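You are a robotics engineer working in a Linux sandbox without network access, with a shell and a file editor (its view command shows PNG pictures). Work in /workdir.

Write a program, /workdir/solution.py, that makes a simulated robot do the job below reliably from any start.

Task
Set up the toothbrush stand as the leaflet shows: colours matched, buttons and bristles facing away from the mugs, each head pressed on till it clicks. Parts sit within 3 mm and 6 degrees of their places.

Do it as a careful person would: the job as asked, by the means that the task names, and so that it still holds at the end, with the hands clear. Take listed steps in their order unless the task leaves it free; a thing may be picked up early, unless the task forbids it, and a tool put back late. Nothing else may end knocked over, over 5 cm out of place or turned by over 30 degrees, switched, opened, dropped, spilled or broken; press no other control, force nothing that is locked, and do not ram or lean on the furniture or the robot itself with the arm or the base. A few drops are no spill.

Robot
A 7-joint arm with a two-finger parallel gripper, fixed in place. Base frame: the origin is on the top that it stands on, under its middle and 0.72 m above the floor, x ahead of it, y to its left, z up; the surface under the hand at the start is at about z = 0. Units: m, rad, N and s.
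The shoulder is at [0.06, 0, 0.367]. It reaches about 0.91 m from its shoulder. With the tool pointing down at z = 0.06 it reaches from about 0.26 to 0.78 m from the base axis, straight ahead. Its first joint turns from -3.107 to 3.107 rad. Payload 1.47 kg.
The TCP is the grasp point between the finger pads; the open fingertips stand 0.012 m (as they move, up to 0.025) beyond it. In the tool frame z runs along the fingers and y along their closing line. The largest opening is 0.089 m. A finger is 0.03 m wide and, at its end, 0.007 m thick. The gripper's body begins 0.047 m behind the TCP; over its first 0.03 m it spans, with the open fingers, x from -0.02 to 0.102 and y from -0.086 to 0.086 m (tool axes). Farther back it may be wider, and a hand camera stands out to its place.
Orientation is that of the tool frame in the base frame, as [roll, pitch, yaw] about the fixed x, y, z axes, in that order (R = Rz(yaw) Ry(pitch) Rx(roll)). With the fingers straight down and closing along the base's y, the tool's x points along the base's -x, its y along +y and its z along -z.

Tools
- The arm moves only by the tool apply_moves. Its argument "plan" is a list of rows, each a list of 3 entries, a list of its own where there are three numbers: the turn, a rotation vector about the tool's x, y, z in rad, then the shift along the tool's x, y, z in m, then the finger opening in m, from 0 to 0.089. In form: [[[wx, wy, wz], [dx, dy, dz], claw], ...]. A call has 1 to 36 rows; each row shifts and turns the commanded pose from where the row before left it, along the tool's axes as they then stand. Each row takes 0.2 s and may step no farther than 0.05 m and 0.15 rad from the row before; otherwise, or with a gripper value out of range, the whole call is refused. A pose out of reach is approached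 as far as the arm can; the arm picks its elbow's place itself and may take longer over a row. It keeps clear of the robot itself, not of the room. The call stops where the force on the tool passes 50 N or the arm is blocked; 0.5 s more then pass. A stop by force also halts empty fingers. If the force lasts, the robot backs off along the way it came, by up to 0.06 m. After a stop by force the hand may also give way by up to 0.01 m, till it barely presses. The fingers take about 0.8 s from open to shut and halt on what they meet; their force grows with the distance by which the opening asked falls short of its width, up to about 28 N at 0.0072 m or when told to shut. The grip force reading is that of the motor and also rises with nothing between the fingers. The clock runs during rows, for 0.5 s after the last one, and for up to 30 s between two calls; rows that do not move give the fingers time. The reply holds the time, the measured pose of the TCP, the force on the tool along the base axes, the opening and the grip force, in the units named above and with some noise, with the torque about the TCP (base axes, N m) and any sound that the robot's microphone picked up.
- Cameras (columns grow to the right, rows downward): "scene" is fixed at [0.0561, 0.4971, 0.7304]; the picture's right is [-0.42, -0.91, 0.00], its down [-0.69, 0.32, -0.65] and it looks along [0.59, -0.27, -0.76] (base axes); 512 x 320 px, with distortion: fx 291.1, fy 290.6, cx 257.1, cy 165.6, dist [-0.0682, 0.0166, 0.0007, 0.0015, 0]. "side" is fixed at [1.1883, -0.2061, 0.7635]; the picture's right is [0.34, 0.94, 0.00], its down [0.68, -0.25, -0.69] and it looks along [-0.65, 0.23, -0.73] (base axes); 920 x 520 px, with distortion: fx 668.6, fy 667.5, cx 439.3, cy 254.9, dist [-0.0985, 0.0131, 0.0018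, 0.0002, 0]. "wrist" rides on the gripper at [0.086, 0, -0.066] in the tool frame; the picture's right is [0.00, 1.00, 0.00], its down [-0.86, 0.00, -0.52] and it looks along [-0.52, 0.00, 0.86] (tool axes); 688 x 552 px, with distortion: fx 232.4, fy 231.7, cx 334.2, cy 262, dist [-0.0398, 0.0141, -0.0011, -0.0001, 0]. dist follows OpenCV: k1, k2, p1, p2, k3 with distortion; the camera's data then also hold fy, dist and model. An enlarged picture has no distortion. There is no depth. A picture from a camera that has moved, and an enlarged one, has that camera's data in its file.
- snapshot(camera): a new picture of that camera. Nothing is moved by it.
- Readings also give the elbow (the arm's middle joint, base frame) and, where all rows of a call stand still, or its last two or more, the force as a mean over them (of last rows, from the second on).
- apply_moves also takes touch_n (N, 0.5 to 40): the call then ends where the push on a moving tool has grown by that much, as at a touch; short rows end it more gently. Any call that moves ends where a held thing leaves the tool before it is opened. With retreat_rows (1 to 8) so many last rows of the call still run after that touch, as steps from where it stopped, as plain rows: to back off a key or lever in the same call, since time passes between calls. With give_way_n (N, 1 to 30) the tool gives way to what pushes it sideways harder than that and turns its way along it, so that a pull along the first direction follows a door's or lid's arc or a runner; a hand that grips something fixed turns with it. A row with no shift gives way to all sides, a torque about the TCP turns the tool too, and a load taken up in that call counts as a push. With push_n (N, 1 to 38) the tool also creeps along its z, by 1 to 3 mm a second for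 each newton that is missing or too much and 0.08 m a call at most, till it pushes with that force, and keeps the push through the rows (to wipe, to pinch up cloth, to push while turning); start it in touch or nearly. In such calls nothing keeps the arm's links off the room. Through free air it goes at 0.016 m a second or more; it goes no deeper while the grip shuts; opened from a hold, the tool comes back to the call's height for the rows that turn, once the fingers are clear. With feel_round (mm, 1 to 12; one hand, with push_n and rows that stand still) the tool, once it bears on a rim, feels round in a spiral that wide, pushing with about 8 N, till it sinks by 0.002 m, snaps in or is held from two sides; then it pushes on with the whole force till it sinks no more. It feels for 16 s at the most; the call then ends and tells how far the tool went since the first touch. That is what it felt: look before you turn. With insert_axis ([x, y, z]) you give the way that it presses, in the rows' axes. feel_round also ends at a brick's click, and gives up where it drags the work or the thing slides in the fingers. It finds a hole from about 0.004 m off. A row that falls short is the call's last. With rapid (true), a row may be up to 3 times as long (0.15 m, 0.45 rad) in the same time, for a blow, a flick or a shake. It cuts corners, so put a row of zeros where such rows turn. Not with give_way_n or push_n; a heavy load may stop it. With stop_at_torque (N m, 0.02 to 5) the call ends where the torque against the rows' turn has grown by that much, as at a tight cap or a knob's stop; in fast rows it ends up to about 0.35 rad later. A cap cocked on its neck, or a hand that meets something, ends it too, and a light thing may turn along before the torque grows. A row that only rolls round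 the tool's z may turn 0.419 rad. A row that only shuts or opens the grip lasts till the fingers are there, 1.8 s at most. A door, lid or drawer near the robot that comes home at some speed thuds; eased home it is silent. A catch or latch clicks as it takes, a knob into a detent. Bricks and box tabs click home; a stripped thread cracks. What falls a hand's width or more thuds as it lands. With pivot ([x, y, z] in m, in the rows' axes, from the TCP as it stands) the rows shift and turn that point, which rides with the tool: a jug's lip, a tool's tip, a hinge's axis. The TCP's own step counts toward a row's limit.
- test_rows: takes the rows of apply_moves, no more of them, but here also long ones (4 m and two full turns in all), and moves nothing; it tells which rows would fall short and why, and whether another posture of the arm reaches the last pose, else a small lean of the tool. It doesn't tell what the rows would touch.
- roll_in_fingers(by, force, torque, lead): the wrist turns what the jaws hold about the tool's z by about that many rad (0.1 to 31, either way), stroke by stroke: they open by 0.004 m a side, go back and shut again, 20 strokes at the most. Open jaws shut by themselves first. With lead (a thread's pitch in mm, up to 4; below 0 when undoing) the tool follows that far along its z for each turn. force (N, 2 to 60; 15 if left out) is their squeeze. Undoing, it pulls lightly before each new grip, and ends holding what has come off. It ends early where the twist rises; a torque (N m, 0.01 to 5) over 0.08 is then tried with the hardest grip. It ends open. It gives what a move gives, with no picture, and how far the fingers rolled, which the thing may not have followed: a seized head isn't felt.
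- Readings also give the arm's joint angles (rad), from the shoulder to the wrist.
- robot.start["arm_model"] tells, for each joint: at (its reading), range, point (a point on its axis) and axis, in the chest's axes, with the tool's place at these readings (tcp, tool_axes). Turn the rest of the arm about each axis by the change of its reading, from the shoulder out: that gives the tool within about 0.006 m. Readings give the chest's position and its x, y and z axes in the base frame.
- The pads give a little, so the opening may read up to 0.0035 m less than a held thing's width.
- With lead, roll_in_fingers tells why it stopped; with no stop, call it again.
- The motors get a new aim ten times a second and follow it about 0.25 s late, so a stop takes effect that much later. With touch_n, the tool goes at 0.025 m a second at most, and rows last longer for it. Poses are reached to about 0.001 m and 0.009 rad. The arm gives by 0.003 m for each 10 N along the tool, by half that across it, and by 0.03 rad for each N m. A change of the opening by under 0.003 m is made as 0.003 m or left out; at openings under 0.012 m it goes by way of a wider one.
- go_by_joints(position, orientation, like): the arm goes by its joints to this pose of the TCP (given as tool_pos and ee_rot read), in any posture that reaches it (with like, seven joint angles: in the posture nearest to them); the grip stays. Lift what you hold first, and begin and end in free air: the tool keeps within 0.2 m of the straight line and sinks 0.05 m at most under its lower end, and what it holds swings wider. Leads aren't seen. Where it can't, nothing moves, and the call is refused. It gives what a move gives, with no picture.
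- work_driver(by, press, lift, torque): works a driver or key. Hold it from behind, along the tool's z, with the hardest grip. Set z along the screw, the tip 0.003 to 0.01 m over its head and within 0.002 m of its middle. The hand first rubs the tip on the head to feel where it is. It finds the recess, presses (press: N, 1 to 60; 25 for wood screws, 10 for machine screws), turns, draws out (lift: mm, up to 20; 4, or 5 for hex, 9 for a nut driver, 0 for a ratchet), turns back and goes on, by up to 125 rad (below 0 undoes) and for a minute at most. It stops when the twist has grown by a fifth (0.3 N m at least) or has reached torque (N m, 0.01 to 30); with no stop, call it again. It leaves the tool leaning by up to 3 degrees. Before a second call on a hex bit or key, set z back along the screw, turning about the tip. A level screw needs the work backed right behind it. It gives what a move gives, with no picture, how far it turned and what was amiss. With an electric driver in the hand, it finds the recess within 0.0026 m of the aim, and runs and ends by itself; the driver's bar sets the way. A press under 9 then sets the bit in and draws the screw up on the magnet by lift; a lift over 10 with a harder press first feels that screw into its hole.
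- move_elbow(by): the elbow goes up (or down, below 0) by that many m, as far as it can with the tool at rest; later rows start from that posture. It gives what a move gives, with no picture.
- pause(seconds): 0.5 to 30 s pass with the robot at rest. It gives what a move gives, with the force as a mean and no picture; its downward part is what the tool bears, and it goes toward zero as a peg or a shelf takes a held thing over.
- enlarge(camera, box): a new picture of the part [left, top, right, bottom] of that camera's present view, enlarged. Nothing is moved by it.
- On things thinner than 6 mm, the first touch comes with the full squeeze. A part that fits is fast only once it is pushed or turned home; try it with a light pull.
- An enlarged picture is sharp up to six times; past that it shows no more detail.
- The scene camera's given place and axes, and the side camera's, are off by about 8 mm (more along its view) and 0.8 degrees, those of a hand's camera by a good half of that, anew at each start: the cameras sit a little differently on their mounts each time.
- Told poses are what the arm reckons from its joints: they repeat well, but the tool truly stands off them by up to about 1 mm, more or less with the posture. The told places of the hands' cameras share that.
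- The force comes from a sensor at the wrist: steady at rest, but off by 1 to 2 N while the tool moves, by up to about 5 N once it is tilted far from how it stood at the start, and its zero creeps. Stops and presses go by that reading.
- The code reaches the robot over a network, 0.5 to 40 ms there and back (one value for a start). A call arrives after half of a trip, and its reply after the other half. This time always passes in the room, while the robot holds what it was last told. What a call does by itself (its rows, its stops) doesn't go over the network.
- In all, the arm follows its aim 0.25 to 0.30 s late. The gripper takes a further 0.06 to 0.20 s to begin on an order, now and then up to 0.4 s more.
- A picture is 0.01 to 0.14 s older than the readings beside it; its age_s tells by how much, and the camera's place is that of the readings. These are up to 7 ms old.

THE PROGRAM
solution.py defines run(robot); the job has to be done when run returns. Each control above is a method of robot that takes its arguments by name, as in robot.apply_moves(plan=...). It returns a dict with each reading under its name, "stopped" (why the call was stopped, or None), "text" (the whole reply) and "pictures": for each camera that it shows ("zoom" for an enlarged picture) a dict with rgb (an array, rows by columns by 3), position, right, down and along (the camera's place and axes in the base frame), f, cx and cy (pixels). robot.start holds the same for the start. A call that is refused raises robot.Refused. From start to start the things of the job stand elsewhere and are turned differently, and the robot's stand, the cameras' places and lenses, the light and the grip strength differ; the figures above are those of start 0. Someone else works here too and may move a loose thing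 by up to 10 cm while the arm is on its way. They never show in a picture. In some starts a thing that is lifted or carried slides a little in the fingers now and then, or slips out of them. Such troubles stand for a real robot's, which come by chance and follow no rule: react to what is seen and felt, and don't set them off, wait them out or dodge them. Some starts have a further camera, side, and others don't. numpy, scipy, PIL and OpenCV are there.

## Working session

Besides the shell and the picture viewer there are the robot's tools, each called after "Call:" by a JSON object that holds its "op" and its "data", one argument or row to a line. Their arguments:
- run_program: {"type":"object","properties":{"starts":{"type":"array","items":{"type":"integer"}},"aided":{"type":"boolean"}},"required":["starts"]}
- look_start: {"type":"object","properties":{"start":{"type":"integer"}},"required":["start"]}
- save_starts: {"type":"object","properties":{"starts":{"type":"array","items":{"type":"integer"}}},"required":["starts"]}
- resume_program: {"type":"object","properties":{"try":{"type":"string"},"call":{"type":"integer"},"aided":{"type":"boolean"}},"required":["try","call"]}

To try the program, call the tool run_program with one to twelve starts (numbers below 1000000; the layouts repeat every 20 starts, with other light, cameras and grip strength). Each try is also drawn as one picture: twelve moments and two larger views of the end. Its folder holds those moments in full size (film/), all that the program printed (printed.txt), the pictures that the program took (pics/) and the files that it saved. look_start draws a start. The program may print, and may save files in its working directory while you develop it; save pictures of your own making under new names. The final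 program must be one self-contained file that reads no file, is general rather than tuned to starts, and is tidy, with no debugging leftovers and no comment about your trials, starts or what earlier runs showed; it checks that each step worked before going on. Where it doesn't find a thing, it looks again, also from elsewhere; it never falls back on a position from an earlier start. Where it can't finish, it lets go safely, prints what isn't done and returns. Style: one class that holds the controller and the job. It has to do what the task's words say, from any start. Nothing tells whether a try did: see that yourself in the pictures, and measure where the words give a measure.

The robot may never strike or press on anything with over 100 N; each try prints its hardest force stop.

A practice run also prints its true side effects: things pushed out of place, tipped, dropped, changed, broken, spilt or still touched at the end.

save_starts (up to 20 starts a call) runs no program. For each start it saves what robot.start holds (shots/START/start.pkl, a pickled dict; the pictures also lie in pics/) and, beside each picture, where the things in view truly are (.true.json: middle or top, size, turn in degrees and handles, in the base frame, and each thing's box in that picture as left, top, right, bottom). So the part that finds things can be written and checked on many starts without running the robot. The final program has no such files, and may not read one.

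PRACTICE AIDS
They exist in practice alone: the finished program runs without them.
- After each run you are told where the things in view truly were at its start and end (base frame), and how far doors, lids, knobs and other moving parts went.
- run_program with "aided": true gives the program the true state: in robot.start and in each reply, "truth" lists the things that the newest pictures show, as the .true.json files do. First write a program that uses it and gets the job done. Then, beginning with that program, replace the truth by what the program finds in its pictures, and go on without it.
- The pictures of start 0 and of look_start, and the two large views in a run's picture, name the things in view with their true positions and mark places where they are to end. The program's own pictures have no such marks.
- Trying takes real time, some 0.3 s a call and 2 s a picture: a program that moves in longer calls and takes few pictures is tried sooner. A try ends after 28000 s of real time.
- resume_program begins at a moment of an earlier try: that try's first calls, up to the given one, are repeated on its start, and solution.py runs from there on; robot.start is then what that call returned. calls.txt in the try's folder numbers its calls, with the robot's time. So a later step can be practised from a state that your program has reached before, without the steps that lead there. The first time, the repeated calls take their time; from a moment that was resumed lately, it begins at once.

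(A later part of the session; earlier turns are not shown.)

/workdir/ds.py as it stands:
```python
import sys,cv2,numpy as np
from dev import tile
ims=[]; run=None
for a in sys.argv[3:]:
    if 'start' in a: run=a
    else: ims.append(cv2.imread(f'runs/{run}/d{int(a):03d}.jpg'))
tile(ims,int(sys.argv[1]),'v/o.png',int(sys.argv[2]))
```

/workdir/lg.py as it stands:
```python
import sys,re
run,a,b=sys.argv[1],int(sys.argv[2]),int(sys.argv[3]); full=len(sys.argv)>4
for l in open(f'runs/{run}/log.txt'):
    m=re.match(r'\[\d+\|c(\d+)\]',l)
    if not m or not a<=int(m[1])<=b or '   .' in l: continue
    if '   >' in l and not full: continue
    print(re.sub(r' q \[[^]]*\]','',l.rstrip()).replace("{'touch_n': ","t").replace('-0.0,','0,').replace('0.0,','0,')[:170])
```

```bash
cd /workdir && python lg.py 025_start510 255 416 2>&1 | cut -c1-170 | grep -v "still there" | head -150
```

```text
[478|c256] sight blue ring 1.83 (394.4,-233.8,8.0) yaw -0.0 tilt 0.0 d[-0.1, -0.8, 0.0] r[0, 0, -0.0]
[482|c259] sight blue ring 1.66 (394.9,-234.1,8.0) yaw -0.0 tilt 0.0 d[0.4, -0.4, -0.0] r[0, 0, -0.0]
[485|c262] load blue ring 1.55 1.55 (394.6,-233.3,29.3) yaw 0.0 tilt 0.2 change d[-0.5, -0.9, 0.6] r[-0.1, 0.2, -0.0]
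[490|c264] load blue ring 1.52 1.52 (328.3,-414.2,200.5) yaw 0.1 tilt 0.3 change d[-0.2, 0, 0.3] r[-0.1, -0.2, -0.0]
[492|c266] seat blue handle 1.65 (329.0,-415.0,25.4) yaw 89.8 tilt 0.0 change d[0.1, -0.6, -0.6] r[0, 0, -0.1]
[492|c267] load blue ring 1.75 1.75 (328.4,-415.3,181.8) yaw -0.1 tilt 0.5 change d[0, 0.2, 0.1] r[-0.1, 0.1, 0.0]
[496|c269] entry d[-0.2, 0, -1.4] r[0.3, 0, 0.1]
[502|c270] down d[0, -0.5, -0.0] r[0.2, 0, -0.0]
[506|c273] placed blue ring [1.69, 1.65, 1.61] 1.69 (329.2,-415.2,147.6) yaw -0.2 tilt 0.9 d[0.2, -0.3, 0.2] r[-0.4, 0.9, -90.0]
[506|c273] RESULT blue ring blue
[506|c273] PLAN pink ring pink 0.5 lean 0.3 heading 180 (327.6,-345.3,147.0) yaw -0.1 tilt 0.3
[512|c277] sight pink ring 1.68 (385.6,-405.0,8.0) yaw -0.0 tilt 0.0 d[0.5, -0.6, -0.0] r[0, 0, -0.0]
[517|c280] sight pink ring 1.46 (385.9,-405.1,8.0) yaw -0.0 tilt 0.0 d[0.3, -0.1, -0.0] r[0, 0, 0.0]
[520|c283] load pink ring 0.73 0.73 (385.6,-404.8,30.2) yaw -0.0 tilt 0.1 change d[0.1, -0.2, 0.2] r[0, 0.1, -0.0]
[525|c285] load pink ring 1.76 1.76 (326.6,-345.1,198.5) yaw 0.0 tilt 0.1 change d[-0.5, 0.1, 0.5] r[-0.1, 0.1, 0.0]
[527|c287] seat pink handle 1.69 (328.0,-345.2,25.4) yaw 89.7 tilt 0.0 change d[-1.0, -0.8, -0.6] r[0, 0, 0.1]
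[527|c288] load pink ring 1.61 1.61 (327.7,-344.9,182.0) yaw -0.1 tilt 0.3 change d[-0.1, -0.2, -0.0] r[0, -0.2, -0.0]
[530|c290] entry d[0.2, 0, -1.6] r[0, 0.2, 0.1]
[537|c291] down d[1.4, -1.3, -0.3] r[-0.1, -0.2, 0.0]
[541|c294] placed pink ring [1.52, 1.48, 1.44] 1.52 (328.1,-345.8,147.2) yaw -0.1 tilt 0.5 d[0.1, -0.7, -0.2] r[0.1, 0.6, -90.0]
[541|c294] RESULT pink ring pink
[541|c294] PLAN head pink 0.1 lean -0.0 heading 120 (328.0,-345.1,157.4) yaw 89.9 tilt 0.0
[557|c298] sight head 1.6 (441.5,-469.3,8.0) yaw 103.2 tilt 0.0 d[0.6, -0.1, -0.0] r[0, 0, 0.8]
[563|c301] sight head 1.16 (441.8,-469.1,8.0) yaw 103.2 tilt 0.0 d[0.4, 0.2, -0.0] r[0, 0, 0.0]
[568|c305] load head 1.11 1.11 (442.0,-469.1,42.0) yaw 103.4 tilt 0.8 change d[-0.3, 0.6, 0.1] r[-0.7, 0.5, -0.3]
[574|c307] load head 1.12 1.12 (328.3,-345.8,221.2) yaw 90.0 tilt 0.2 change d[-0.3, 0.1, 0.8] r[-0.1, 0.4, -0.2]
[578|c309] seat pink handle 1.49 (328.3,-345.1,25.7) yaw 89.9 tilt 0.1 change d[-0.7, -0.7, -0.3] r[0.1, 0, 0.2]
[578|c310] load head 1.13 1.13 (328.4,-345.3,182.4) yaw 90.1 tilt 0.2 change d[0, 0.1, -0.1] r[-0.1, 0.2, -0.1]
[584|c312] entry d[0.4, -0.7, -1.8] r[0.4, 0.2, -0.2]
[587|c313] down d[0.6, -0.9, 11.7] r[0.2, 0.2, -0.2]
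[588|c314] stroke [-0.4 -0.2  5.1] d[0.3, -0.1, 11.4] r[-0.1, -0.4, 0.2]
[589|c315] stroke [-0.1 -0.2  3.3] d[0.1, 0.3, 7.8] r[-0.2, 0, 0.1]
[590|c316] stroke [ 0.3 -0.3  4.1] d[-0.1, -0.3, 5.9] r[0.1, 0, -0.3]
[592|c317] stroke [-0.2  0.2  7.8] d[0.4, -0.4, 4.8] r[-0.1, -0.1, 0.1]
[593|c318] stroke [-0.1  0.6 10.2] d[0.3, -0.8, 4.4] r[-0.2, -0.2, 0.1]
[594|c319] stroke [ 0.6 -0.3  4.3] d[-0.5, 0.8, 4.6] r[0.3, 0.3, 0.1]
[595|c320] stroke [ 0.2 -0.3  1.1] d[-0.5, 1.2, 4.9] r[0.2, 0.2, -0.3]
[596|c321] stroke [0.2 0.  1.5] d[-0.2, 0, 4.8] r[0.2, 0.2, -0.3]
[596|c322] load head 1.14 1.14 (327.6,-345.0,162.3) yaw 89.7 tilt 0.4 change d[-0.3, -0.3, 0.1] r[0.1, 0.1, -0.1]
[603|c325] placed head [1.47, 1.44, 1.41] 1.47 (327.4,-345.9,160.6) yaw 90.1 tilt 0.5 d[-0.9, -0.7, 2.9] r[0.2, -0.4, 0.3]
[611|c329] stroke [ 0.  -0.2  4.7] d[0.4, 0, 5.3] r[-0.3, -0.3, -0.0]
[612|c330] stroke [0.2 0.2 7.9] d[0.7, -1.0, 5.1] r[-0.1, -0.1, -0.0]
[614|c331] stroke [ 0.3  0.1 10.7] d[-0.1, -0.7, 4.6] r[-0.2, -0.2, -0.0]
[615|c332] stroke [ 0.1  0.2 13.2] d[0.1, -1.0, 4.1] r[-0.1, 0.3, -0.0]
[616|c333] stroke [ 0.   0.  15.5] d[0.4, -0.2, 3.8] r[-0.3, -0.2, -0.1]
[617|c334] stroke [ 0.1 -0.6 12.8] d[0, 0.8, -0.4] r[0.3, 0.1, -0.1]
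[618|c335] stroke [ 0.2 -0.4  8. ] d[-0.9, 0.9, 0.1] r[0.2, 0, 0.4]
[620|c336] stroke [ 0.  -0.3  2.7] d[-0.4, 0.8, 0.5] r[0.3, 0.5, -0.0]
[621|c337] stroke [ 0.1 -0.1  2.5] d[-0.4, 0.8, 0.4] r[0.1, 0, -0.1]
[623|c340] placed head [1.59, 1.55, 1.48] 1.59 (327.8,-345.3,157.1) yaw 92.4 tilt 0.4 d[-0.5, 0, -0.6] r[-0.2, -0.4, 2.5]
[623|c340] RESULT head pink
[623|c340] PLAN head blue 0.2 lean 0.1 heading 60 (329.0,-414.9,157.4) yaw 89.9 tilt 0.0
[636|c344] sight head 1.7 (440.8,-530.1,8.0) yaw 75.8 tilt 0.0 d[0, -0.7, -0.0] r[0, 0, -0.4]
[642|c347] sight head 0.71 (441.1,-530.4,8.0) yaw 75.8 tilt 0.0 d[0.3, -0.3, -0.0] r[0, 0, -0.0]
[646|c350] load head 0.77 0.77 (441.3,-530,42.9) yaw 75.8 tilt 0.5 change d[0.5, -0.1, -0.1] r[-0.1, 0.5, 0.0]
[652|c352] load head 0.85 0.85 (329.7,-414.5,221.6) yaw 89.8 tilt 0.2 change d[0, -0.4, 0.2] r[0.1, 0.2, 0.0]
[657|c354] seat blue handle 1.46 (329.0,-414.8,25.7) yaw 89.8 tilt 0.0 change d[0.1, -0.4, -0.3] r[0, 0, -0.1]
[657|c355] load head 0.77 0.77 (328.3,-414.9,182.6) yaw 89.8 tilt 0.5 change d[0.1, -0.1, -0.1] r[0.1, 0.2, 0.0]
[662|c357] entry d[0.6, -0.3, -0.7] r[0.3, 0.1, 0.4]
[665|c358] down d[1.2, -0.5, 12.1] r[-0.3, 0.1, -0.1]
[666|c359] stroke [0.4 0.5 5. ] d[0.3, -0.9, 11.9] r[0.1, -0.1, -0.1]
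[667|c360] stroke [0.6 0.2 7.1] d[0, -0.4, 10.9] r[-0.1, 0, -0.1]
[668|c361] stroke [ 0.7 -0.1  3.9] d[-0.8, 1.1, 6.4] r[-0.1, 0, 0.3]
[670|c362] stroke [0.2 0.7 7. ] d[0.5, -0.5, 5.4] r[0, -0.1, -0.0]
[671|c363] stroke [0.1 0.9 9.7] d[0.4, -0.7, 4.9] r[0, -0.1, -0.0]
[672|c364] stroke [-0.2  0.6 12.3] d[1.1, -0.3, 4.3] r[-0.3, 0, 0.0]
[674|c365] stroke [ 0.8 -0.4  6.3] d[-0.6, 0.5, 4.5] r[0.1, 0.2, 0.0]
[675|c366] stroke [ 0.5 -0.1  2.2] d[-1.0, 2.0, 4.7] r[0.1, 0.2, 0.0]
[676|c367] stroke [0.3 0.3 2.7] d[0, 0.1, 4.7] r[0.1, -0.3, 0.0]
[676|c368] load head 0.95 0.95 (329.2,-415.1,162.2) yaw 89.9 tilt 0.4 change d[0.3, 0.4, 0.3] r[-0.1, 0.2, -0.0]
[683|c371] placed head [1.47, 1.4, 1.36] 1.47 (327.9,-414.2,160.3) yaw 88.7 tilt 0.8 d[-1.0, 0.5, 2.6] r[-0.3, -0.6, -1.2]
[690|c375] stroke [-0.1 -0.4  3.5] d[0.5, 0.1, 4.9] r[0.2, 0.2, 0.0]
[691|c376] stroke [-0.5  0.2  7.4] d[1.3, -0.6, 4.7] r[-0.2, 0, 0.1]
[693|c377] stroke [-0.1  0.2 10.3] d[0.3, -1.0, 4.4] r[-0.3, -0.1, 0.1]
[694|c378] stroke [-0.4  0.3 12.8] d[0.2, -1.0, 4.0] r[0.1, -0.3, -0.4]
[695|c379] stroke [-0.2  0.1 16.1] d[0.4, 0.1, 3.5] r[-0.5, -0.2, 0.1]
[696|c380] stroke [-0.1 -0.2 13.9] d[0, -0.1, -0.5] r[0.1, 0.1, 0.1]
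[698|c381] stroke [-0.1 -0.6  9. ] d[-0.3, 1.0, -0.5] r[0.3, 0.3, 0.1]
[699|c382] stroke [-0.2 -0.2  3.8] d[-1.1, 1.6, 0.1] r[0.6, 0.1, -0.4]
[700|c383] stroke [-0.1 -0.2  3.4] d[0.1, -0.2, 0.1] r[-0.1, 0.1, 0.1]
[702|c386] placed head [1.61, 1.57, 1.55] 1.61 (328.8,-414.6,157.3) yaw 87.5 tilt 0.3 d[-0.2, 0.1, -0.4] r[0, -0.3, -2.3]
[702|c386] RESULT head blue
[702|c386] PLAN head green 0.2 lean 0.1 heading 120 (329.1,-275.5,157.4) yaw 89.9 tilt 0.0
[709|c390] sight head 1.72 (441.5,-409.6,8.0) yaw 72.4 tilt 0.0 d[0.5, -0.4, -0.0] r[0, 0, -1.3]
[716|c393] sight head 0.87 (442.1,-409.5,8.0) yaw 72.4 tilt 0.0 d[0.6, 0.1, -0.0] r[0, 0, 0.0]
[720|c396] load head 0.8 0.8 (441.5,-409.0,42.5) yaw 72.6 tilt 0.9 change d[0, -0.5, 0.9] r[-0.8, 0.4, -0.1]
[726|c398] load head 0.96 0.96 (329.0,-276.9,221.6) yaw 90.1 tilt 0.4 change d[-0.4, 0.6, 0.0] r[-0.1, 0.3, -0.1]
[731|c400] seat green handle 1.56 (329.5,-275.6,25.6) yaw 89.9 tilt 0.0 change d[0.3, -1.2, -0.4] r[0, 0, 0.1]
[731|c401] load head 1.03 1.03 (329.4,-275.2,182.3) yaw 89.7 tilt 0.4 change d[0.3, 0.1, 0.1] r[0, 0.4, -0.1]
[736|c403] entry d[-0.1, -0.3, -2.2] r[0.1, 0.1, -0.2]
[739|c404] down d[0.2, -1.5, 12.7] r[0.1, 0.1, -0.2]
[740|c405] stroke [ 0.  -0.1  5.6] d[0.2, 0, 12.1] r[-0.2, -0.1, 0.3]
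[741|c406] stroke [-0.1  0.2  8.1] d[0.4, 0, 11.3] r[0, -0.3, -0.1]
[742|c407] stroke [-0.2  0.4 11.5] d[0.7, -0.3, 10.6] r[-0.1, 0, -0.2]
[744|c408] stroke [ 0.4 -0.1  4.8] d[-1.2, 0.2, 10.8] r[0.1, 0.1, -0.2]
[745|c409] stroke [ 0.1 -0.1  2.7] d[-0.2, 0.5, 12.2] r[0, 0, 0.3]
[746|c410] stroke [ 0.  -0.1  2.8] d[0.1, 0.3, 12.1] r[0, 0, 0.3]
[746|c411] load head 1.02 1.02 (329.3,-274.7,169.6) yaw 90.3 tilt 0.4 change d[0.1, -0.7, 0.1] r[0.2, 0.4, -0.1]
[750|c413] seat green handle 1.58 (329.3,-275.4,25.6) yaw 90.0 tilt 0.0 change d[0.1, -1.0, -0.4] r[0, 0, 0.2]
[750|c414] load head 0.91 0.91 (328.8,-275.6,181.1) yaw 89.6 tilt 0.3 change d[-0.1, 0.3, 0.0] r[-0.1, 0.1, -0.0]
[755|c416] entry d[0.1, -0.2, -1.3] r[0, -0.1, 0.2]
```

```bash
cd /workdir && for r in runs/025_start*; do echo $r; awk '/PLAN head/{h=1} /PLAN (mug|tube|[a-z]+ (mug|handle|ring))/{h=0} h&&/\] down/{sub(/.*d\[/,""); sub(/\].*/,""); split($0,a,", "); printf "%s ", a[3]} h&&/RESULT/{printf "| "} END{print ""}' $r/log.txt; done; ls runs/025_start510 | head -30; ls runs/025_start510 | wc -l
```

```text
runs/025_start500
13.0 12.6 12.9 | 12.2 | 13.1 19.0 13.7 13.3 18.2 18.0 13.1 18.9 12.2 | 13.3 13.6 13.1 13.1 18.8 13.3 18.9 18.9 12.8 | 
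runs/025_start501
13.2 | 13.0 12.4 13.0 11.9 | 13.1 12.5 12.0 | 11.8 | 
runs/025_start503
13.0 12.5 | 13.9 19.0 13.2 18.9 18.5 12.3 12.3 | 10.9 | 13.0 | 
runs/025_start505
11.8 | 12.5 | 12.4 | 13.0 | 
runs/025_start506
12.4 | 11.7 | 12.3 | 13.1 | 
runs/025_start507
13.1 13.3 13.7 13.7 19.0 13.1 19.1 18.6 13.5 12.8 13.0 | 13.1 12.1 12.7 | 12.8 | 10.1 | 
runs/025_start508
13.5 | 12.5 | 11.8 | 17.3 12.1 | 
runs/025_start509
12.8 | 12.7 | 13.4 12.0 | 11.4 | 
runs/025_start510
11.7 | 12.1 | 12.7 12.4 12.2 12.9 12.9 13.2 18.7 19.0 13.3 18.5 18.2 12.4 12.7 12.6 | 
runs/025_start511
13.4 13.1 12.8 13.0 | 13.2 | 10.0 | 12.7 | 
runs/025_start513
12.5 | 11.4 | 12.0 | 12.3 | 
runs/025_start515
12.5 12.7 12.4 | 12.3 | 12.8 | 12.0 | 
calls.txt
d023.jpg
d026.jpg
d029.jpg
d031.jpg
d033.jpg
d034.jpg
d040.jpg
d044.jpg
d047.jpg
d050.jpg
d052.jpg
d054.jpg
d055.jpg
d061.jpg
d065.jpg
d068.jpg
d071.jpg
d073.jpg
d075.jpg
d076.jpg
d082.jpg
d086.jpg
d089.jpg
d093.jpg
d095.jpg
d097.jpg
d098.jpg
d104.jpg
d108.jpg
196
```

```bash
cd /workdir && cat x_resume.py x_a.py src/dbg.py && cat src/d_arm.py && sed -n 398,412p runs/025_start510/calls.txt | cut -c1-200; ls runs/025_start510 | grep -v '^d[0-9]'
```

```text
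def load_state(robot, run, start, n, order=None):
    j = resumed(robot, start); recs = []
    with open(f'/workdir/runs/{run}/states.pkl', 'rb') as f:
        while True:
            try: recs.append(pickle.load(f))
            except EOFError: break
    import re
    order = tuple(re.findall(r'search (\w+) mug', open(f'/workdir/runs/{run}/log.txt').read())[:4])
    first = next(r for r in recs if r['things']); r = [r for r in recs if r['n'] <= n][-1]
    j.correction = r['cor']; j.stand = new_thing('stand', order, r['stand']); j.surveyed = first['stand']
    j.things = [new_thing(k, c, p) for k, c, p, s, d in first['things']]
    j.floor = j.floor_between(np.array([t.pose[:2, 3] for t in j.others()]))
    for t, (k, c, p, s, d) in zip(j.things, r['things']):
        t.pose, t.seat, t.done, t.clicked = p, s, d, d and k == 'head'
    j.clutter = next(r['clutter'] for r in recs if r['clutter'] is not None and len(r['clutter']))
    j.grip = j.opening
    return j
def finish_run(j):
    j.survey = lambda: None
    j.run()
def run(robot):
    global lying_grasps
    j = load_state(robot, '016_start413', 413, 22); j.set_grip(OPEN)
    all_grasps = lying_grasps
    def only(test):
        return lambda t: [(c, g, w) for c, g, w in all_grasps(t) if test(c, g, w)]
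    t = min([t for t in j.things if t.kind == 'head'], key=lambda t: t.pose[0, 3])
    goals = [(None, j.stand.pose @ upright(0.09, -0.1, -0.018, a * DEG)) for a in range(0, 360, 15)]
    plan = j.plan(t, goals); j.approach(plan); j.pick(plan)
    tool = raised(plan.goal @ plan.grasp, 0.02); j.travel(tool); j.move(tool @ frame(turn([0, -0.6, 0])))
    j.let_go(); j.forget(t); j.free_hand(False); j.look_over()
    try:
        lying_grasps = only(lambda c, g, w: w > 0.07)
        spot = j.stand.pose @ upright(0.0, -0.025 - 0.011, 0)
        along = np.arctan2(*t.pose[1::-1, 2]); rest = tipped(t, tilt_of(t.pose))
        rest = shifted(rest, -np.r_[carry(rest, UP * 0.038)[:2], lowest(t.shape, rest)])
        goals = [(None, upright(*spot[:2, 3], j.mat, yaw_of(spot) - along + k * np.pi) @ rest) for k in (0, 1)]
        dist = globals()['distance_to']
        globals()['distance_to'] = lambda s, p: 1.0 if s is t.shape else dist(s, p)
        plan = j.plan(t, goals) or j.plan(t, j.goals_aside(t, tilt_of(t.pose), away_from=(t,)))
        globals()['distance_to'] = dist
        if plan: j.carry_out(plan)
        else: dbg('NO PLAN')
    except Setback as e:
        dbg('SETBACK', e); j.free_hand(False); j.look_over()
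    lying_grasps = all_grasps
    nxt = j.next_plan
    j.next_plan = lambda: nxt() if any(is_lying(t) for t in j.others()) else None
    finish_run(j)

import pickle, time, os
np.set_printoptions(precision=4, suppress=True, linewidth=170)
_S = SimpleNamespace(job=None, n=0, t0=time.time())
def show(p):
    return 'None' if p is None else f"({p[0,3]*1e3:.1f},{p[1,3]*1e3:.1f},{p[2,3]*1e3:.1f}) yaw {yaw_of(p)/DEG:.1f} tilt {tilt_of(p)/DEG:.1f}"
def _log(*a):
    with open('log.txt', 'a') as f: print(f"[{_S.job.reply['clock'] if _S.job else 0:.0f}|c{_S.n}]", *a, file=f)
def dbg(*a): _log(*a)
def dbg2(*a): _log('  .', *a)
def dbg_reply(job, rows, options):
    _S.job = job; _S.n += 1; r = job.reply
    extra = [l for l in r['text'].split('\n') if l.split(':')[0] not in ('clock','tool_pos','ee_rot','ft_force','moment','gripper_width','gripper_force','joint angles','elbow','chest position','chest axes') and not l.startswith('joints allow')]
    _log('  >', len(rows), options or '', r['tool_pos'], 'F', r['ft_force'], 'w', r['gripper_width'], r['gripper_force'], 'q', np.round(r['joint angles'], 1).tolist(), (r['stopped'] or '').replace('the force on the tool changed by as much as was asked; the commanded pose now lies on the row\'s line, as far along as the tool got','TOUCH'), *[e for e in extra if e != r['stopped'] and not e.startswith('mean force')])
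def dbg_view(job, view):
    _S.job = job; _S.n += 1; view.n = _S.n; _S.k = getattr(_S, 'k', -1) + 1
    rec = dict(n=_S.n, k=_S.k, tool=job.tool, mount=job.mount, cor=job.correction, white=job.white, opening=job.opening, in_hand=job.in_hand, clutter=job.clutter if _S.k % 20 == 11 else None,
               held=None if job.held is None else [t is job.held for t in job.things].index(True), stand=job.stand and job.stand.pose,
               things=[(t.kind, t.colour, t.pose, t.seat, t.done) for t in job.things])
    with open('states.pkl', 'ab') as f: pickle.dump(rec, f)
def dbg_save(name, *items):
    def slim(x):
        if isinstance(x, list): return [slim(y) for y in x]
        if hasattr(x, 'lab'): return SimpleNamespace(told=x.told, tool=x.tool)
        return x
    pickle.dump([slim(i) for i in items], open(name + '.pkl', 'wb'))
def dbg_draw(view, things, others=(), tag=''):
    im = (cv2.cvtColor(view.lab, cv2.COLOR_Lab2BGR) * 255).clip(0, 255).astype(np.uint8)
    for t in things:
        if t.pose is None: continue
        l = outline(view, t, [o for o in others if o is not t], count=110)
        for p in l.pixels: cv2.circle(im, tuple(np.round(p * 16).astype(int)), 10, (0, 0, 255), -1, cv2.LINE_AA, 4)
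    im = im[::-1, ::-1].copy(); cv2.putText(im, f'{view.n} {tag}', (4, 20), 0, 0.7, (0, 255, 255), 2)
    cv2.imwrite(f'd{view.n:03d}.jpg', im, [cv2.IMWRITE_JPEG_QUALITY, 88])
def dbg_diff(a, b):
    return f"d{((a[:3,3]-b[:3,3])*1e3).round(1).tolist()} r{(turn_between(b, a)/DEG).round(1).tolist()}"
def dbg_grasp(g):
    return f"lean {-np.arcsin(g[2,0]):.1f} heading {(np.arctan2(g[1,1],g[0,1])/DEG-90)%360:.0f}"
def resumed(robot, start):
    fake = SimpleNamespace(start=pickle.load(open(f'/workdir/shots/{start}/start.pkl', 'rb')))
    j = ToothbrushStand(fake); j.robot = robot; robot_start = fake.start
    j.read(robot.pause(seconds=0.5)); _S.job = j
    return j
# For each kind, in millimetres: width at the grip, height of the grip's middle and its distance from the fingertips.
GRIPS = {"mug": (52, 56, 12), "tube": (19, 74, 12), "handle": (27, 97, 10), "ring": (19.6, 6, 4), "head": (14.4, 16, 6)}
# For a part that lies: widths and heights at which it can be gripped.
LYING_GRIPS = {"mug": ((53, 42), (51, 56)), "tube": ((31, 16), (32, 34), (35, 55)), "ring": ((19.6, 5),),
               "handle": ((27, 30), (27, 60), (27, 85), (25, 105)), "head": ((14.4, 15), (13, 22))}
# Which way the camera, in the stand's frame, best sees a part go into its seat.
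VANTAGE = {"tube": np.pi, "handle": np.pi / 2, "ring": np.pi / 2, "head": np.pi / 2}
# How far above its seat a part's foot first meets what takes it.
ENTRY = {"mug": 8 * MM, "tube": 14 * MM, "handle": 22 * MM, "ring": SHAFT - SHOULDER, "head": SHAFT - NECK}
# How far a pose may be off, in shifts and turns: for a part on the mat, in its seat or fallen, and for the stand.
STANDING = np.array([5 * MM, 5 * MM, 0, 0, 0, 20 * DEG])
SEATED = np.array([0.7 * MM, 0.7 * MM, MM, 1.5 * DEG, 1.5 * DEG, 8 * DEG])
FALLEN = np.array([4 * MM, 4 * MM, 4 * MM, 8 * DEG, 8 * DEG, 20 * DEG])
STEADY = np.array([MM, MM, 0.6 * MM, 0.1 * DEG, 0.1 * DEG, 0.3 * DEG])
# The same for a held part, in millimetres and degrees along and about the tool's axes.
IN_HAND = {"mug": (1, 0.7, 3, 1.5, 3, 0), "tube": (1, 1, 2, 3, 3, 1), "handle": (1, 0.7, 3, 1.5, 3, 3),
           "ring": (1, 0.7, 2, 1, 2, 0), "head": (0.7, 0.7, 3, 1.5, 0.5, 0.5)}
# Places round the stand, in its frame, where a part that has rolled away is looked for.
OUTSKIRTS = ((-0.36, 0, 0), (0, -0.18, 0), (0.38, 0, 0), (0, 0.14, 0), (-0.3, 0.2, 0))
# Points on the slab that the arm is bolted to.
SLAB = np.mgrid[-0.07:0.131:0.01, -0.22:0.221:0.01, 0.105:0.11].reshape(3, -1).T
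STILL = [[0.0] * 3, [0.0] * 3]
CELL, CELLS = 5 * MM, 520


class Setback(Exception):
    """A step did not work out; a new look may mend it."""


def cells_of(points):
    return tuple(np.moveaxis(np.clip(points[..., :2] / CELL + CELLS / 2, 0, CELLS - 1).astype(int), -1, 0))


def poses_in_seat(kind, home):
    """The poses that a part may have in its seat: a tall one may lean, and a loose head stands higher."""
    if kind == "head":
        return [home, raised(home, 6 * MM), *leaning(raised(home, 13 * MM), 8 * DEG)]
    return [home] if kind in ROUND else [home, *leaning(home, 4 * DEG)]


def opened(width):
    """The opening with which the fingers go down round a part."""
    return min(width + 16 * MM, OPEN)


def pads_only(thing, grasp, width):
    """Whether nothing of the hand but its pads would touch the part; `grasp` is the tool's pose in its frame."""
    return distance_to(hand_shape(round(width, 3))[2:] + CAMERA_BODY, skin(thing, inverse(grasp))) > MM


@lru_cache(maxsize=None)
def upright_grasps(kind, colour):
    """The grasps on a part that stands, each with a cost for how awkward it is and the width that it holds."""
    width, height, depth = np.array(GRIPS[kind]) * MM
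    headings = {"tube": (0, 180), "handle": range(30, 151, 10)}.get(kind, range(0, 360, 15))
    found = []
    stances = [(lean, np.clip(-20 * MM * lean, -6 * MM, 6 * MM) * (kind == "ring"), 4 * lean ** 2)
               for lean in np.arange(-0.9, 0.71, 0.1)]
    stances += [(0, aside * MM, 4) for aside in (-9, -6, -3, 3, 6, 9) if kind == "ring"]
    for heading, (lean, aside, cost) in product(np.array(headings) * DEG, stances):
        level = max(height, 2 * MM + depth * np.cos(lean) + (13 * MM - abs(aside)) * abs(np.sin(lean)))
        grasp = frame(pointing(heading, lean), UP * level) @ frame(None, (aside, 0, depth - fingertip(width)))
        if pads_only(new_thing(kind, colour), grasp, width):
            found.append((cost + 0.3 * np.cos(heading) ** 2 * (kind in ("handle", "head")), grasp, width))
    return found


def lying_grasps(thing):
    """The same for a part that lies: the fingertips stay just above what it lies on."""
    floor, along, found = lowest(thing.shape, thing.pose), np.arctan2(*thing.pose[1::-1, 2]), []
    length = HEIGHT[thing.kind]
    stances = [(width, height, 0, 12 * MM, 0, 0) for width, height in np.array(LYING_GRIPS[thing.kind]) * MM]
    if thing.kind == "mug":
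        # A shallow grip keeps off the stand's plate, and one that is rolled round the axis reaches farther.
        stances += [(*stances[0][:3], 6 * MM, roll, 1 + 3 * abs(roll)) for roll in (-0.4, 0, 0.4)]
    if thing.kind in ("mug", "head"):
        stances.append((length, length / 2, np.pi / 2, 5 * MM, 0, 2))
    for (width, height, heading, depth, roll, cost), side, lean in product(stances, (0, np.pi),
                                                                           np.arange(-1.1, 0.81, 0.1)):
        corner = (np.clip(30 * MM * lean, -11 * MM, 11 * MM), 0, fingertip(width))
        tool = frame(pointing(along + heading + side, lean), -UP * depth) @ frame(None, np.negative(corner))
        tool = frame(turn(thing.pose[:3, 2] * roll), carry(thing.pose, UP * height)) @ tool
        pads = hand_shape(round(opened(width) if roll else width, 3))[:2]
        grasp = inverse(thing.pose) @ raised(tool, max(0, floor + 1.5 * MM - lowest(pads, tool)))
        if pads_only(thing, grasp, width):
            found.append((cost + lean ** 4 + tilt_of(grasp @ np.diag([1, -1, -1, 1])) ** 2 / 2, grasp, width))
    return found


class ToothbrushStand:
    """The controller of the arm and its camera, and the job."""

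    def __init__(self, robot):
        start, model = robot.start, robot.start["arm_model"]
        self.robot = robot
        self.read(start)
        self.grip = OPEN
        chest = frame(np.array(start["chest axes"]).T, start["chest position"])
        self.rest, self.limits = np.array(model["at"]), np.array(model["range"])
        self.pivots, self.axes = carry(chest, model["point"]), np.array(model["axis"]) @ chest[:3, :3].T
        self.axes /= np.linalg.norm(self.axes, axis=1, keepdims=True)
        self.rest_tool = chest @ frame(Rotation.from_matrix(np.array(model["tool_axes"]).T).as_matrix(), model["tcp"])
        self.white = white_of(start["pictures"]["wrist"]["rgb"])
        self.lens = make_view(start["pictures"]["wrist"], self.white)
        self.mount = inverse(self.tool) @ self.lens.told
        self.correction = np.eye(4)
        self.mat = 8 * MM
        self.stand, self.surveyed, self.things = None, None, []
        self.clutter = self.floor = np.empty((0, 3))
        self.held, self.in_hand = None, None
        self.unloaded, self.mistaken = self.force, []
        self.doubtful = self.just_looked = False

    # Moving

    def read(self, reply):
        self.reply = reply
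        self.tool = frame(Rotation.from_euler("xyz", reply["ee_rot"]).as_matrix(), reply["tool_pos"])
        self.opening, self.force = reply["gripper_width"], np.array(reply["ft_force"])

    def rows_through(self, poses, step):
        """Rows from where the tool is through these poses, none longer than `step`."""
        rows, here = [], self.tool
        for pose in poses:
            spin, shift = turn_between(here, pose), pose[:3, 3] - here[:3, 3]
            count = int(max(np.linalg.norm(shift) / step, np.linalg.norm(spin) / 0.14)) + 1
            for _ in range(count):
                rows.append([*(np.array([spin, shift]) @ here[:3, :3] / count).tolist(), self.grip])
                here = frame(turn(spin / count) @ here[:3, :3], here[:3, 3] + shift / count)
        return rows

    def play(self, rows, **options):
        """Run the rows; True if a touch that was asked for ended them."""
        for first in range(0, len(rows), 36):
            self.read(self.robot.apply_moves(plan=rows[first:first + 36], **options))
            dbg_reply(self, rows, options)  #DBG
            stopped = self.reply["stopped"]
            if self.held and not self.holds():
                raise Setback(f"the {self.held.name} slipped out of the fingers")
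            if stopped and "touch_n" not in options:
                raise Setback(f"the move was stopped: {stopped}")
            if stopped:
                return True
        return False

    def holds(self):
        return (self.reply["gripper_force"] > 3 and self.opening > 2 * MM
                and "left the tool" not in (self.reply["stopped"] or ""))

    def move(self, *poses, step=0.03, **options):
        return self.play(self.rows_through(poses, step) + [[*STILL, self.grip]], **options)

        self.grip = float(np.clip(opening, 0, OPEN))
        self.play([[*STILL, self.grip]] * 3)

    def azimuth(self, pose):
        return np.arctan2(*(pose[:2, 3] - self.pivots[0, :2])[::-1])

    def wrist_turn(self, pose):
        """The turn of the hand from where its camera looks toward the robot: about the last joint's angle."""
        return wrap(self.azimuth(pose) - heading_of(pose) - np.pi)

    def postures(self, poses):
        """For each pose: the joint angles with the elbow up, the joints' places and the strain (inf: out of reach)."""
        poses = np.array(poses)
        joints = np.array([[self.azimuth(pose), 0.3, 0, 2.0, 0, 0.9, self.wrist_turn(pose)] for pose in poses])
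        for _ in range(20):
            axes, origin = np.tile(np.eye(3), (len(poses), 1, 1)), np.zeros((len(poses), 3))
            places, hinges = [], []
            for i in range(7):
                places.append(axes @ self.pivots[i] + origin)
                hinges.append(axes @ self.axes[i])
                axes = axes @ Rotation.from_rotvec(np.outer(joints[:, i] - self.rest[i], self.axes[i])).as_matrix()
                origin = places[-1] - axes @ self.pivots[i]
            places, hinges = np.stack(places, 1), np.stack(hinges, 1)
            tcp = axes @ self.rest_tool[:3, 3] + origin
            spin = Rotation.from_matrix(poses[:, :3, :3] @ (axes @ self.rest_tool[:3, :3]).transpose(0, 2, 1))
            miss = np.c_[poses[:, :3, 3] - tcp, 0.3 * spin.as_rotvec()]
            rates = np.concatenate([np.cross(hinges, tcp[:, None] - places), 0.3 * hinges], axis=2)
            rates[:, 2] = 0
            damped = rates.transpose(0, 2, 1) @ rates + 1e-4 * np.eye(6)
            step = (rates @ np.linalg.solve(damped, miss[..., None]))[..., 0]
            joints = np.clip(joints + step / np.maximum(1, abs(step).max(1, keepdims=True) / 0.5), *self.limits.T)
        places = np.concatenate([places, places[:, 5:6] + hinges[:, 5:6] * np.array([[0.035], [-0.035]])], axis=1)
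        elbow, roll, pitch, last = joints[:, 3:].T
        room = np.array([(elbow - 0.62) / 0.5, (3.14 - elbow) / 0.2, (1.75 - abs(roll)) / 0.9, (pitch - 0.12) / 0.3,
                         (2.85 - abs(last)) / 0.7])
        strain = (np.clip(1 - room, 0, None) ** 2).sum(0)
        strain[(room.min(0) < 0) | (np.linalg.norm(miss, axis=1) > MM)] = np.inf
        return joints, places, strain

    # Keeping clear

    def others(self, *left_out):
        return [thing for thing in [self.stand, *self.things]
                if thing is not None and thing.pose is not None and not any(thing is out for out in left_out)]

    def seated(self):
        return [thing for thing in self.things if thing.seat]

    def loose(self, *left_out):
        return [thing for thing in self.others(self.stand, *left_out) if not thing.seat]

    def obstacles(self, *left_out):
        return np.vstack([SLAB, self.clutter, *(skin(thing) for thing in self.others(self.held, *left_out))])

    @staticmethod
    def hand_room(pose, opening, points, floor):
        """The least distance between the hand at this pose and the points; the floor may come nearer."""
        solids = hand_shape(round(opening, 3)) + CAMERA_BODY
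        near = points[abs(points - carry(pose, (0.02, 0, -0.06))).max(1) < 0.17]
        return min(distance_to(solids, carry(inverse(pose), near)), lowest(solids[2:], pose) - floor - 3 * MM,
                   10 * (lowest(solids[:2], pose) - floor))

    @staticmethod
    def arm_room(places, points):
        """The least distance between the arm's links and the points or the table."""
        least = places[:, 3:, 2].min() - 0.075
        points = points[points[:, 2] > least - 0.025]
        for joints in places if len(points) else ():
            for a, b in ((joints[1], joints[3]), (joints[3], joints[5]), (joints[5], joints[6]), joints[7:]):
                share = np.clip((points - a) @ (b - a) / ((b - a) @ (b - a)), 0, 1)
                least = min(least, np.linalg.norm(points - a - np.outer(share, b - a), axis=1).min() - 0.055)
        return least

    def skyline(self, points):
        """For each cell of the table, the height of what stands on it or close by."""
        heights = np.full((CELLS, CELLS), self.mat, np.float32)
        np.maximum.at(heights, cells_of(points), points[:, 2])
        heights = cv2.dilate(heights, cv2.getStructuringElement(cv2.MORPH_ELLIPSE, (7, 7)))
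        # Loose parts may have been moved, so the empty hand passes over the tallest of them.
        loose = [HEIGHT[thing.kind] for thing in self.things if not thing.seat and not self.held]
        return np.maximum(heights, self.mat + max(loose, default=0))

    def arc(self, goal):
        """Poses from the tool to the goal round the robot's base, with the last joint kept in its range."""
        start, base = self.tool, self.pivots[0] * [1, 1, 0]
        sweep = self.azimuth(goal) - self.azimuth(start)
        spin = sweep - (self.wrist_turn(goal) - self.wrist_turn(start))
        lean = turn_between(start, upright(0, 0, 0, -spin) @ goal)
        near, far = start[:3, 3] - base, turn(-UP * sweep) @ (goal[:3, 3] - base)
        count = 3 * int(max(np.linalg.norm(goal[:3, 3] - start[:3, 3]) / 0.02, abs(spin) / 0.11,
                            np.linalg.norm(lean) / 0.08) + 3)
        shares = (1 - np.cos(np.linspace(0, np.pi, count + 1))) / 4 + np.linspace(0, 0.5, count + 1)
        return np.array([frame(turn(UP * spin * s) @ turn(lean * s) @ start[:3, :3],
                               base + turn(UP * sweep * s) @ (near + (far - near) * s)) for s in shares])

    def route(self, goal):
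        """A clear way, within reach, to the goal or above it; it keeps a load low and over the mat."""
        arc, points = self.arc(goal), self.obstacles()
        skyline, body = self.skyline(points), hand_skin(round(max(self.opening, self.grip), 3))
        slide = np.zeros(len(body))
        if self.held:
            # A load may slide down in the fingers, so it passes higher over things than over the bare mat.
            load = skin(self.held, self.in_hand)[::3]
            body, slide = np.vstack([body, load]), np.r_[slide, [min(0.03, HEIGHT[self.held.kind] / 3)] * len(load)]
        body, ends = body @ arc[:, :3, :3].transpose(0, 2, 1), arc[[0, -1], 2, 3]
        across, phase = np.cross(UP, goal[:3, 3] - self.tool[:3, 3]), np.linspace(0, np.pi, len(arc))
        across /= max(np.linalg.norm(across), 0.2)
        ways = []
        for bow, bend in product(np.arange(-0.15, 0.16, 0.05), (-0.04, 0, 0.04)):
            track = arc[:, :3, 3] + np.outer(bow * np.sin(phase) + bend * np.sin(2 * phase), across)
            under = skyline[cells_of(body + track[:, None])]
            level = np.maximum((under + slide * (under > self.mat + MM) - body[..., 2]).max(1) + 0.02, ends.min())
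            level[[0, -1]] = np.maximum(level[[0, -1]], ends)
            level = np.minimum(np.maximum.accumulate(level), np.maximum.accumulate(level[::-1])[::-1])
            run = np.r_[0, np.cumsum(np.linalg.norm(np.diff(track[:, :2], axis=0), axis=1))]
            track[:, 2] = (level - 2 * np.maximum(abs(run[:, None] - run) - 0.015, 0)).max(1)
            off_mat = cKDTree(self.floor[:, :2]).query(track[:, :2])[0] if self.held else 0
            cost = np.gradient(run) @ (0.05 + track[:, 2] - ends.min() + 4 * np.maximum(off_mat - 0.02, 0))
            ways += [(cost + extra, track + UP * extra) for extra in (0, 0.06)]
        for _, track in sorted(ways, key=lambda way: way[0]):
            path = [frame(pose[:3, :3], point) for pose, point in zip(arc[::3], track[::3])]
            _, places, strain = self.postures(path[2:])
            if np.isfinite(strain).all() and self.arm_room(places[::-2], points) > 4 * MM:
                return path
        return None

    def travel(self, goal):
        """Go to the goal, or as low above it as is surely clear; if need be, with the fingers straight down first."""
        path = self.route(goal)
        if path is None:
            dbg('detour')  #DBG
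            halfway = self.pivots[0] * [1, 1, 0] + turn(UP * self.azimuth(goal)) @ [0.45, 0, 0.3]
            self.follow(self.route(frame(pointing(heading_of(goal), 0), halfway)))
            path = self.route(goal)
        self.follow(path)

    def follow(self, path):
        if path is None:
            raise Setback("no clear way for the hand")
        self.move(path[0], *path, step=0.035)
        self.raise_elbow()
        self.unloaded = self.force

    def raise_elbow(self):
        """The arm picks its own posture; bring the elbow back up to where the plans take it to be."""
        sag = self.postures([self.tool])[1][0, 3, 2] - self.reply["elbow"][2]
        if sag > 0.05:
            dbg('elbow', sag)  #DBG
            with suppress(self.robot.Refused):
                self.read(self.robot.move_elbow(by=float(sag)))

    def unfold(self, goal):
        """Go up, then by the joints to the goal, with the elbow up and the last joint mid-range."""
        self.move(raised(self.tool, max(0, goal[2, 3] - self.tool[2, 3])))
        self.read(self.robot.go_by_joints(position=goal[:3, 3].tolist(), like=self.postures([goal])[0][0].tolist(),
                                          orientation=Rotation.from_matrix(goal[:3, :3]).as_euler("xyz").tolist()))
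        self.move(goal)

398 719.9 s enlarge
399 726.3 s apply_moves
400 726.3 s enlarge
401 730.8 s apply_moves
402 730.8 s enlarge
403 730.9 s enlarge
404 734.3 s apply_moves
405 736.3 s apply_moves
406 738.9 s apply_moves
407 740.1 s apply_moves
408 741.3 s apply_moves
409 742.5 s apply_moves
410 743.9 s apply_moves
411 745.0 s apply_moves
412 746.0 s apply_moves
calls.txt
film
film.png
log.txt
pics
printed.txt
solution.py
states.pkl
```

```bash
cd /workdir && python ds.py 3 1500 025_start510 400 401 411 427 456 322 && python lg.py 025_start510 402 411 f | cut -c1-200; cat runs/025_start510/printed.txt | head -60 | cut -c1-200
```

```text
[734|c402]   > 3  [0.332, -0.2742, 0.2167] F [-0.4, -0.2, 0.3] w 0.0136 28.1
[736|c403]   > 7 t4} [0.3315, -0.2746, 0.2107] F [-0.3, -0.4, 0.3] w 0.0136 27.6
[736|c403] entry d[-0.1, -0.3, -2.2] r[0.1, 0.1, -0.2]
[739|c404]   > 21 t6} [0.3318, -0.2758, 0.2066] F [-0.3, 0.1, 2.3] w 0.0136 27.8 stopped in row 10: TOUCH
[739|c404] down d[0.2, -1.5, 12.7] r[0.1, 0.1, -0.2]
[740|c405]   > 3 t20} [0.3318, -0.2743, 0.206] F [-0.3, -0.6, 5.8] w 0.0136 27.8
[740|c405] stroke [ 0.  -0.1  5.6] d[0.2, 0, 12.1] r[-0.2, -0.1, 0.3]
[741|c406]   > 3 t20} [0.332, -0.2743, 0.2052] F [-0.4, -0.3, 8.3] w 0.0136 28.1
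[741|c406] stroke [-0.1  0.2  8.1] d[0.4, 0, 11.3] r[0, -0.3, -0.1]
[742|c407]   > 3 t20} [0.3323, -0.2746, 0.2045] F [-0.5, -0.1, 11.7] w 0.0136 27.5
[742|c407] stroke [-0.2  0.4 11.5] d[0.7, -0.3, 10.6] r[-0.1, 0, -0.2]
[744|c408]   > 4 t20} [0.3304, -0.2741, 0.2047] F [0.1, -0.6, 5.0] w 0.0136 28.1
[744|c408] stroke [ 0.4 -0.1  4.8] d[-1.2, 0.2, 10.8] r[0.1, 0.1, -0.2]
[745|c409]   > 3 t20} [0.3314, -0.2738, 0.2061] F [-0.2, -0.6, 2.9] w 0.0136 27.5
[745|c409] stroke [ 0.1 -0.1  2.7] d[-0.2, 0.5, 12.2] r[0, 0, 0.3]
[746|c410]   > 2 t20} [0.3317, -0.274, 0.206] F [-0.3, -0.6, 3.0] w 0.0136 27.8
[746|c410] stroke [ 0.  -0.1  2.8] d[0.1, 0.3, 12.1] r[0, 0, 0.3]
[746|c411] load head 1.02 1.02 (329.3,-274.7,169.6) yaw 90.3 tilt 0.4 change d[0.1, -0.7, 0.1] r[0.2, 0.4, -0.1]
the head did not stay in its place
the head does not go in
the hand met something on its way down to the head
the head is not where it was
Not done: head
```

View /workdir/v/o.png

```text
read_image /workdir/v/o.png failed: ret.returncode=1, ret.stderr=b'convert: the picture is 4500x2388 pixels; each side may be at most 4096\n'
```

```bash
cd /workdir && python ds.py 3 560 025_start510 400 401 411 427 456 322
```

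```text
(no output)
```

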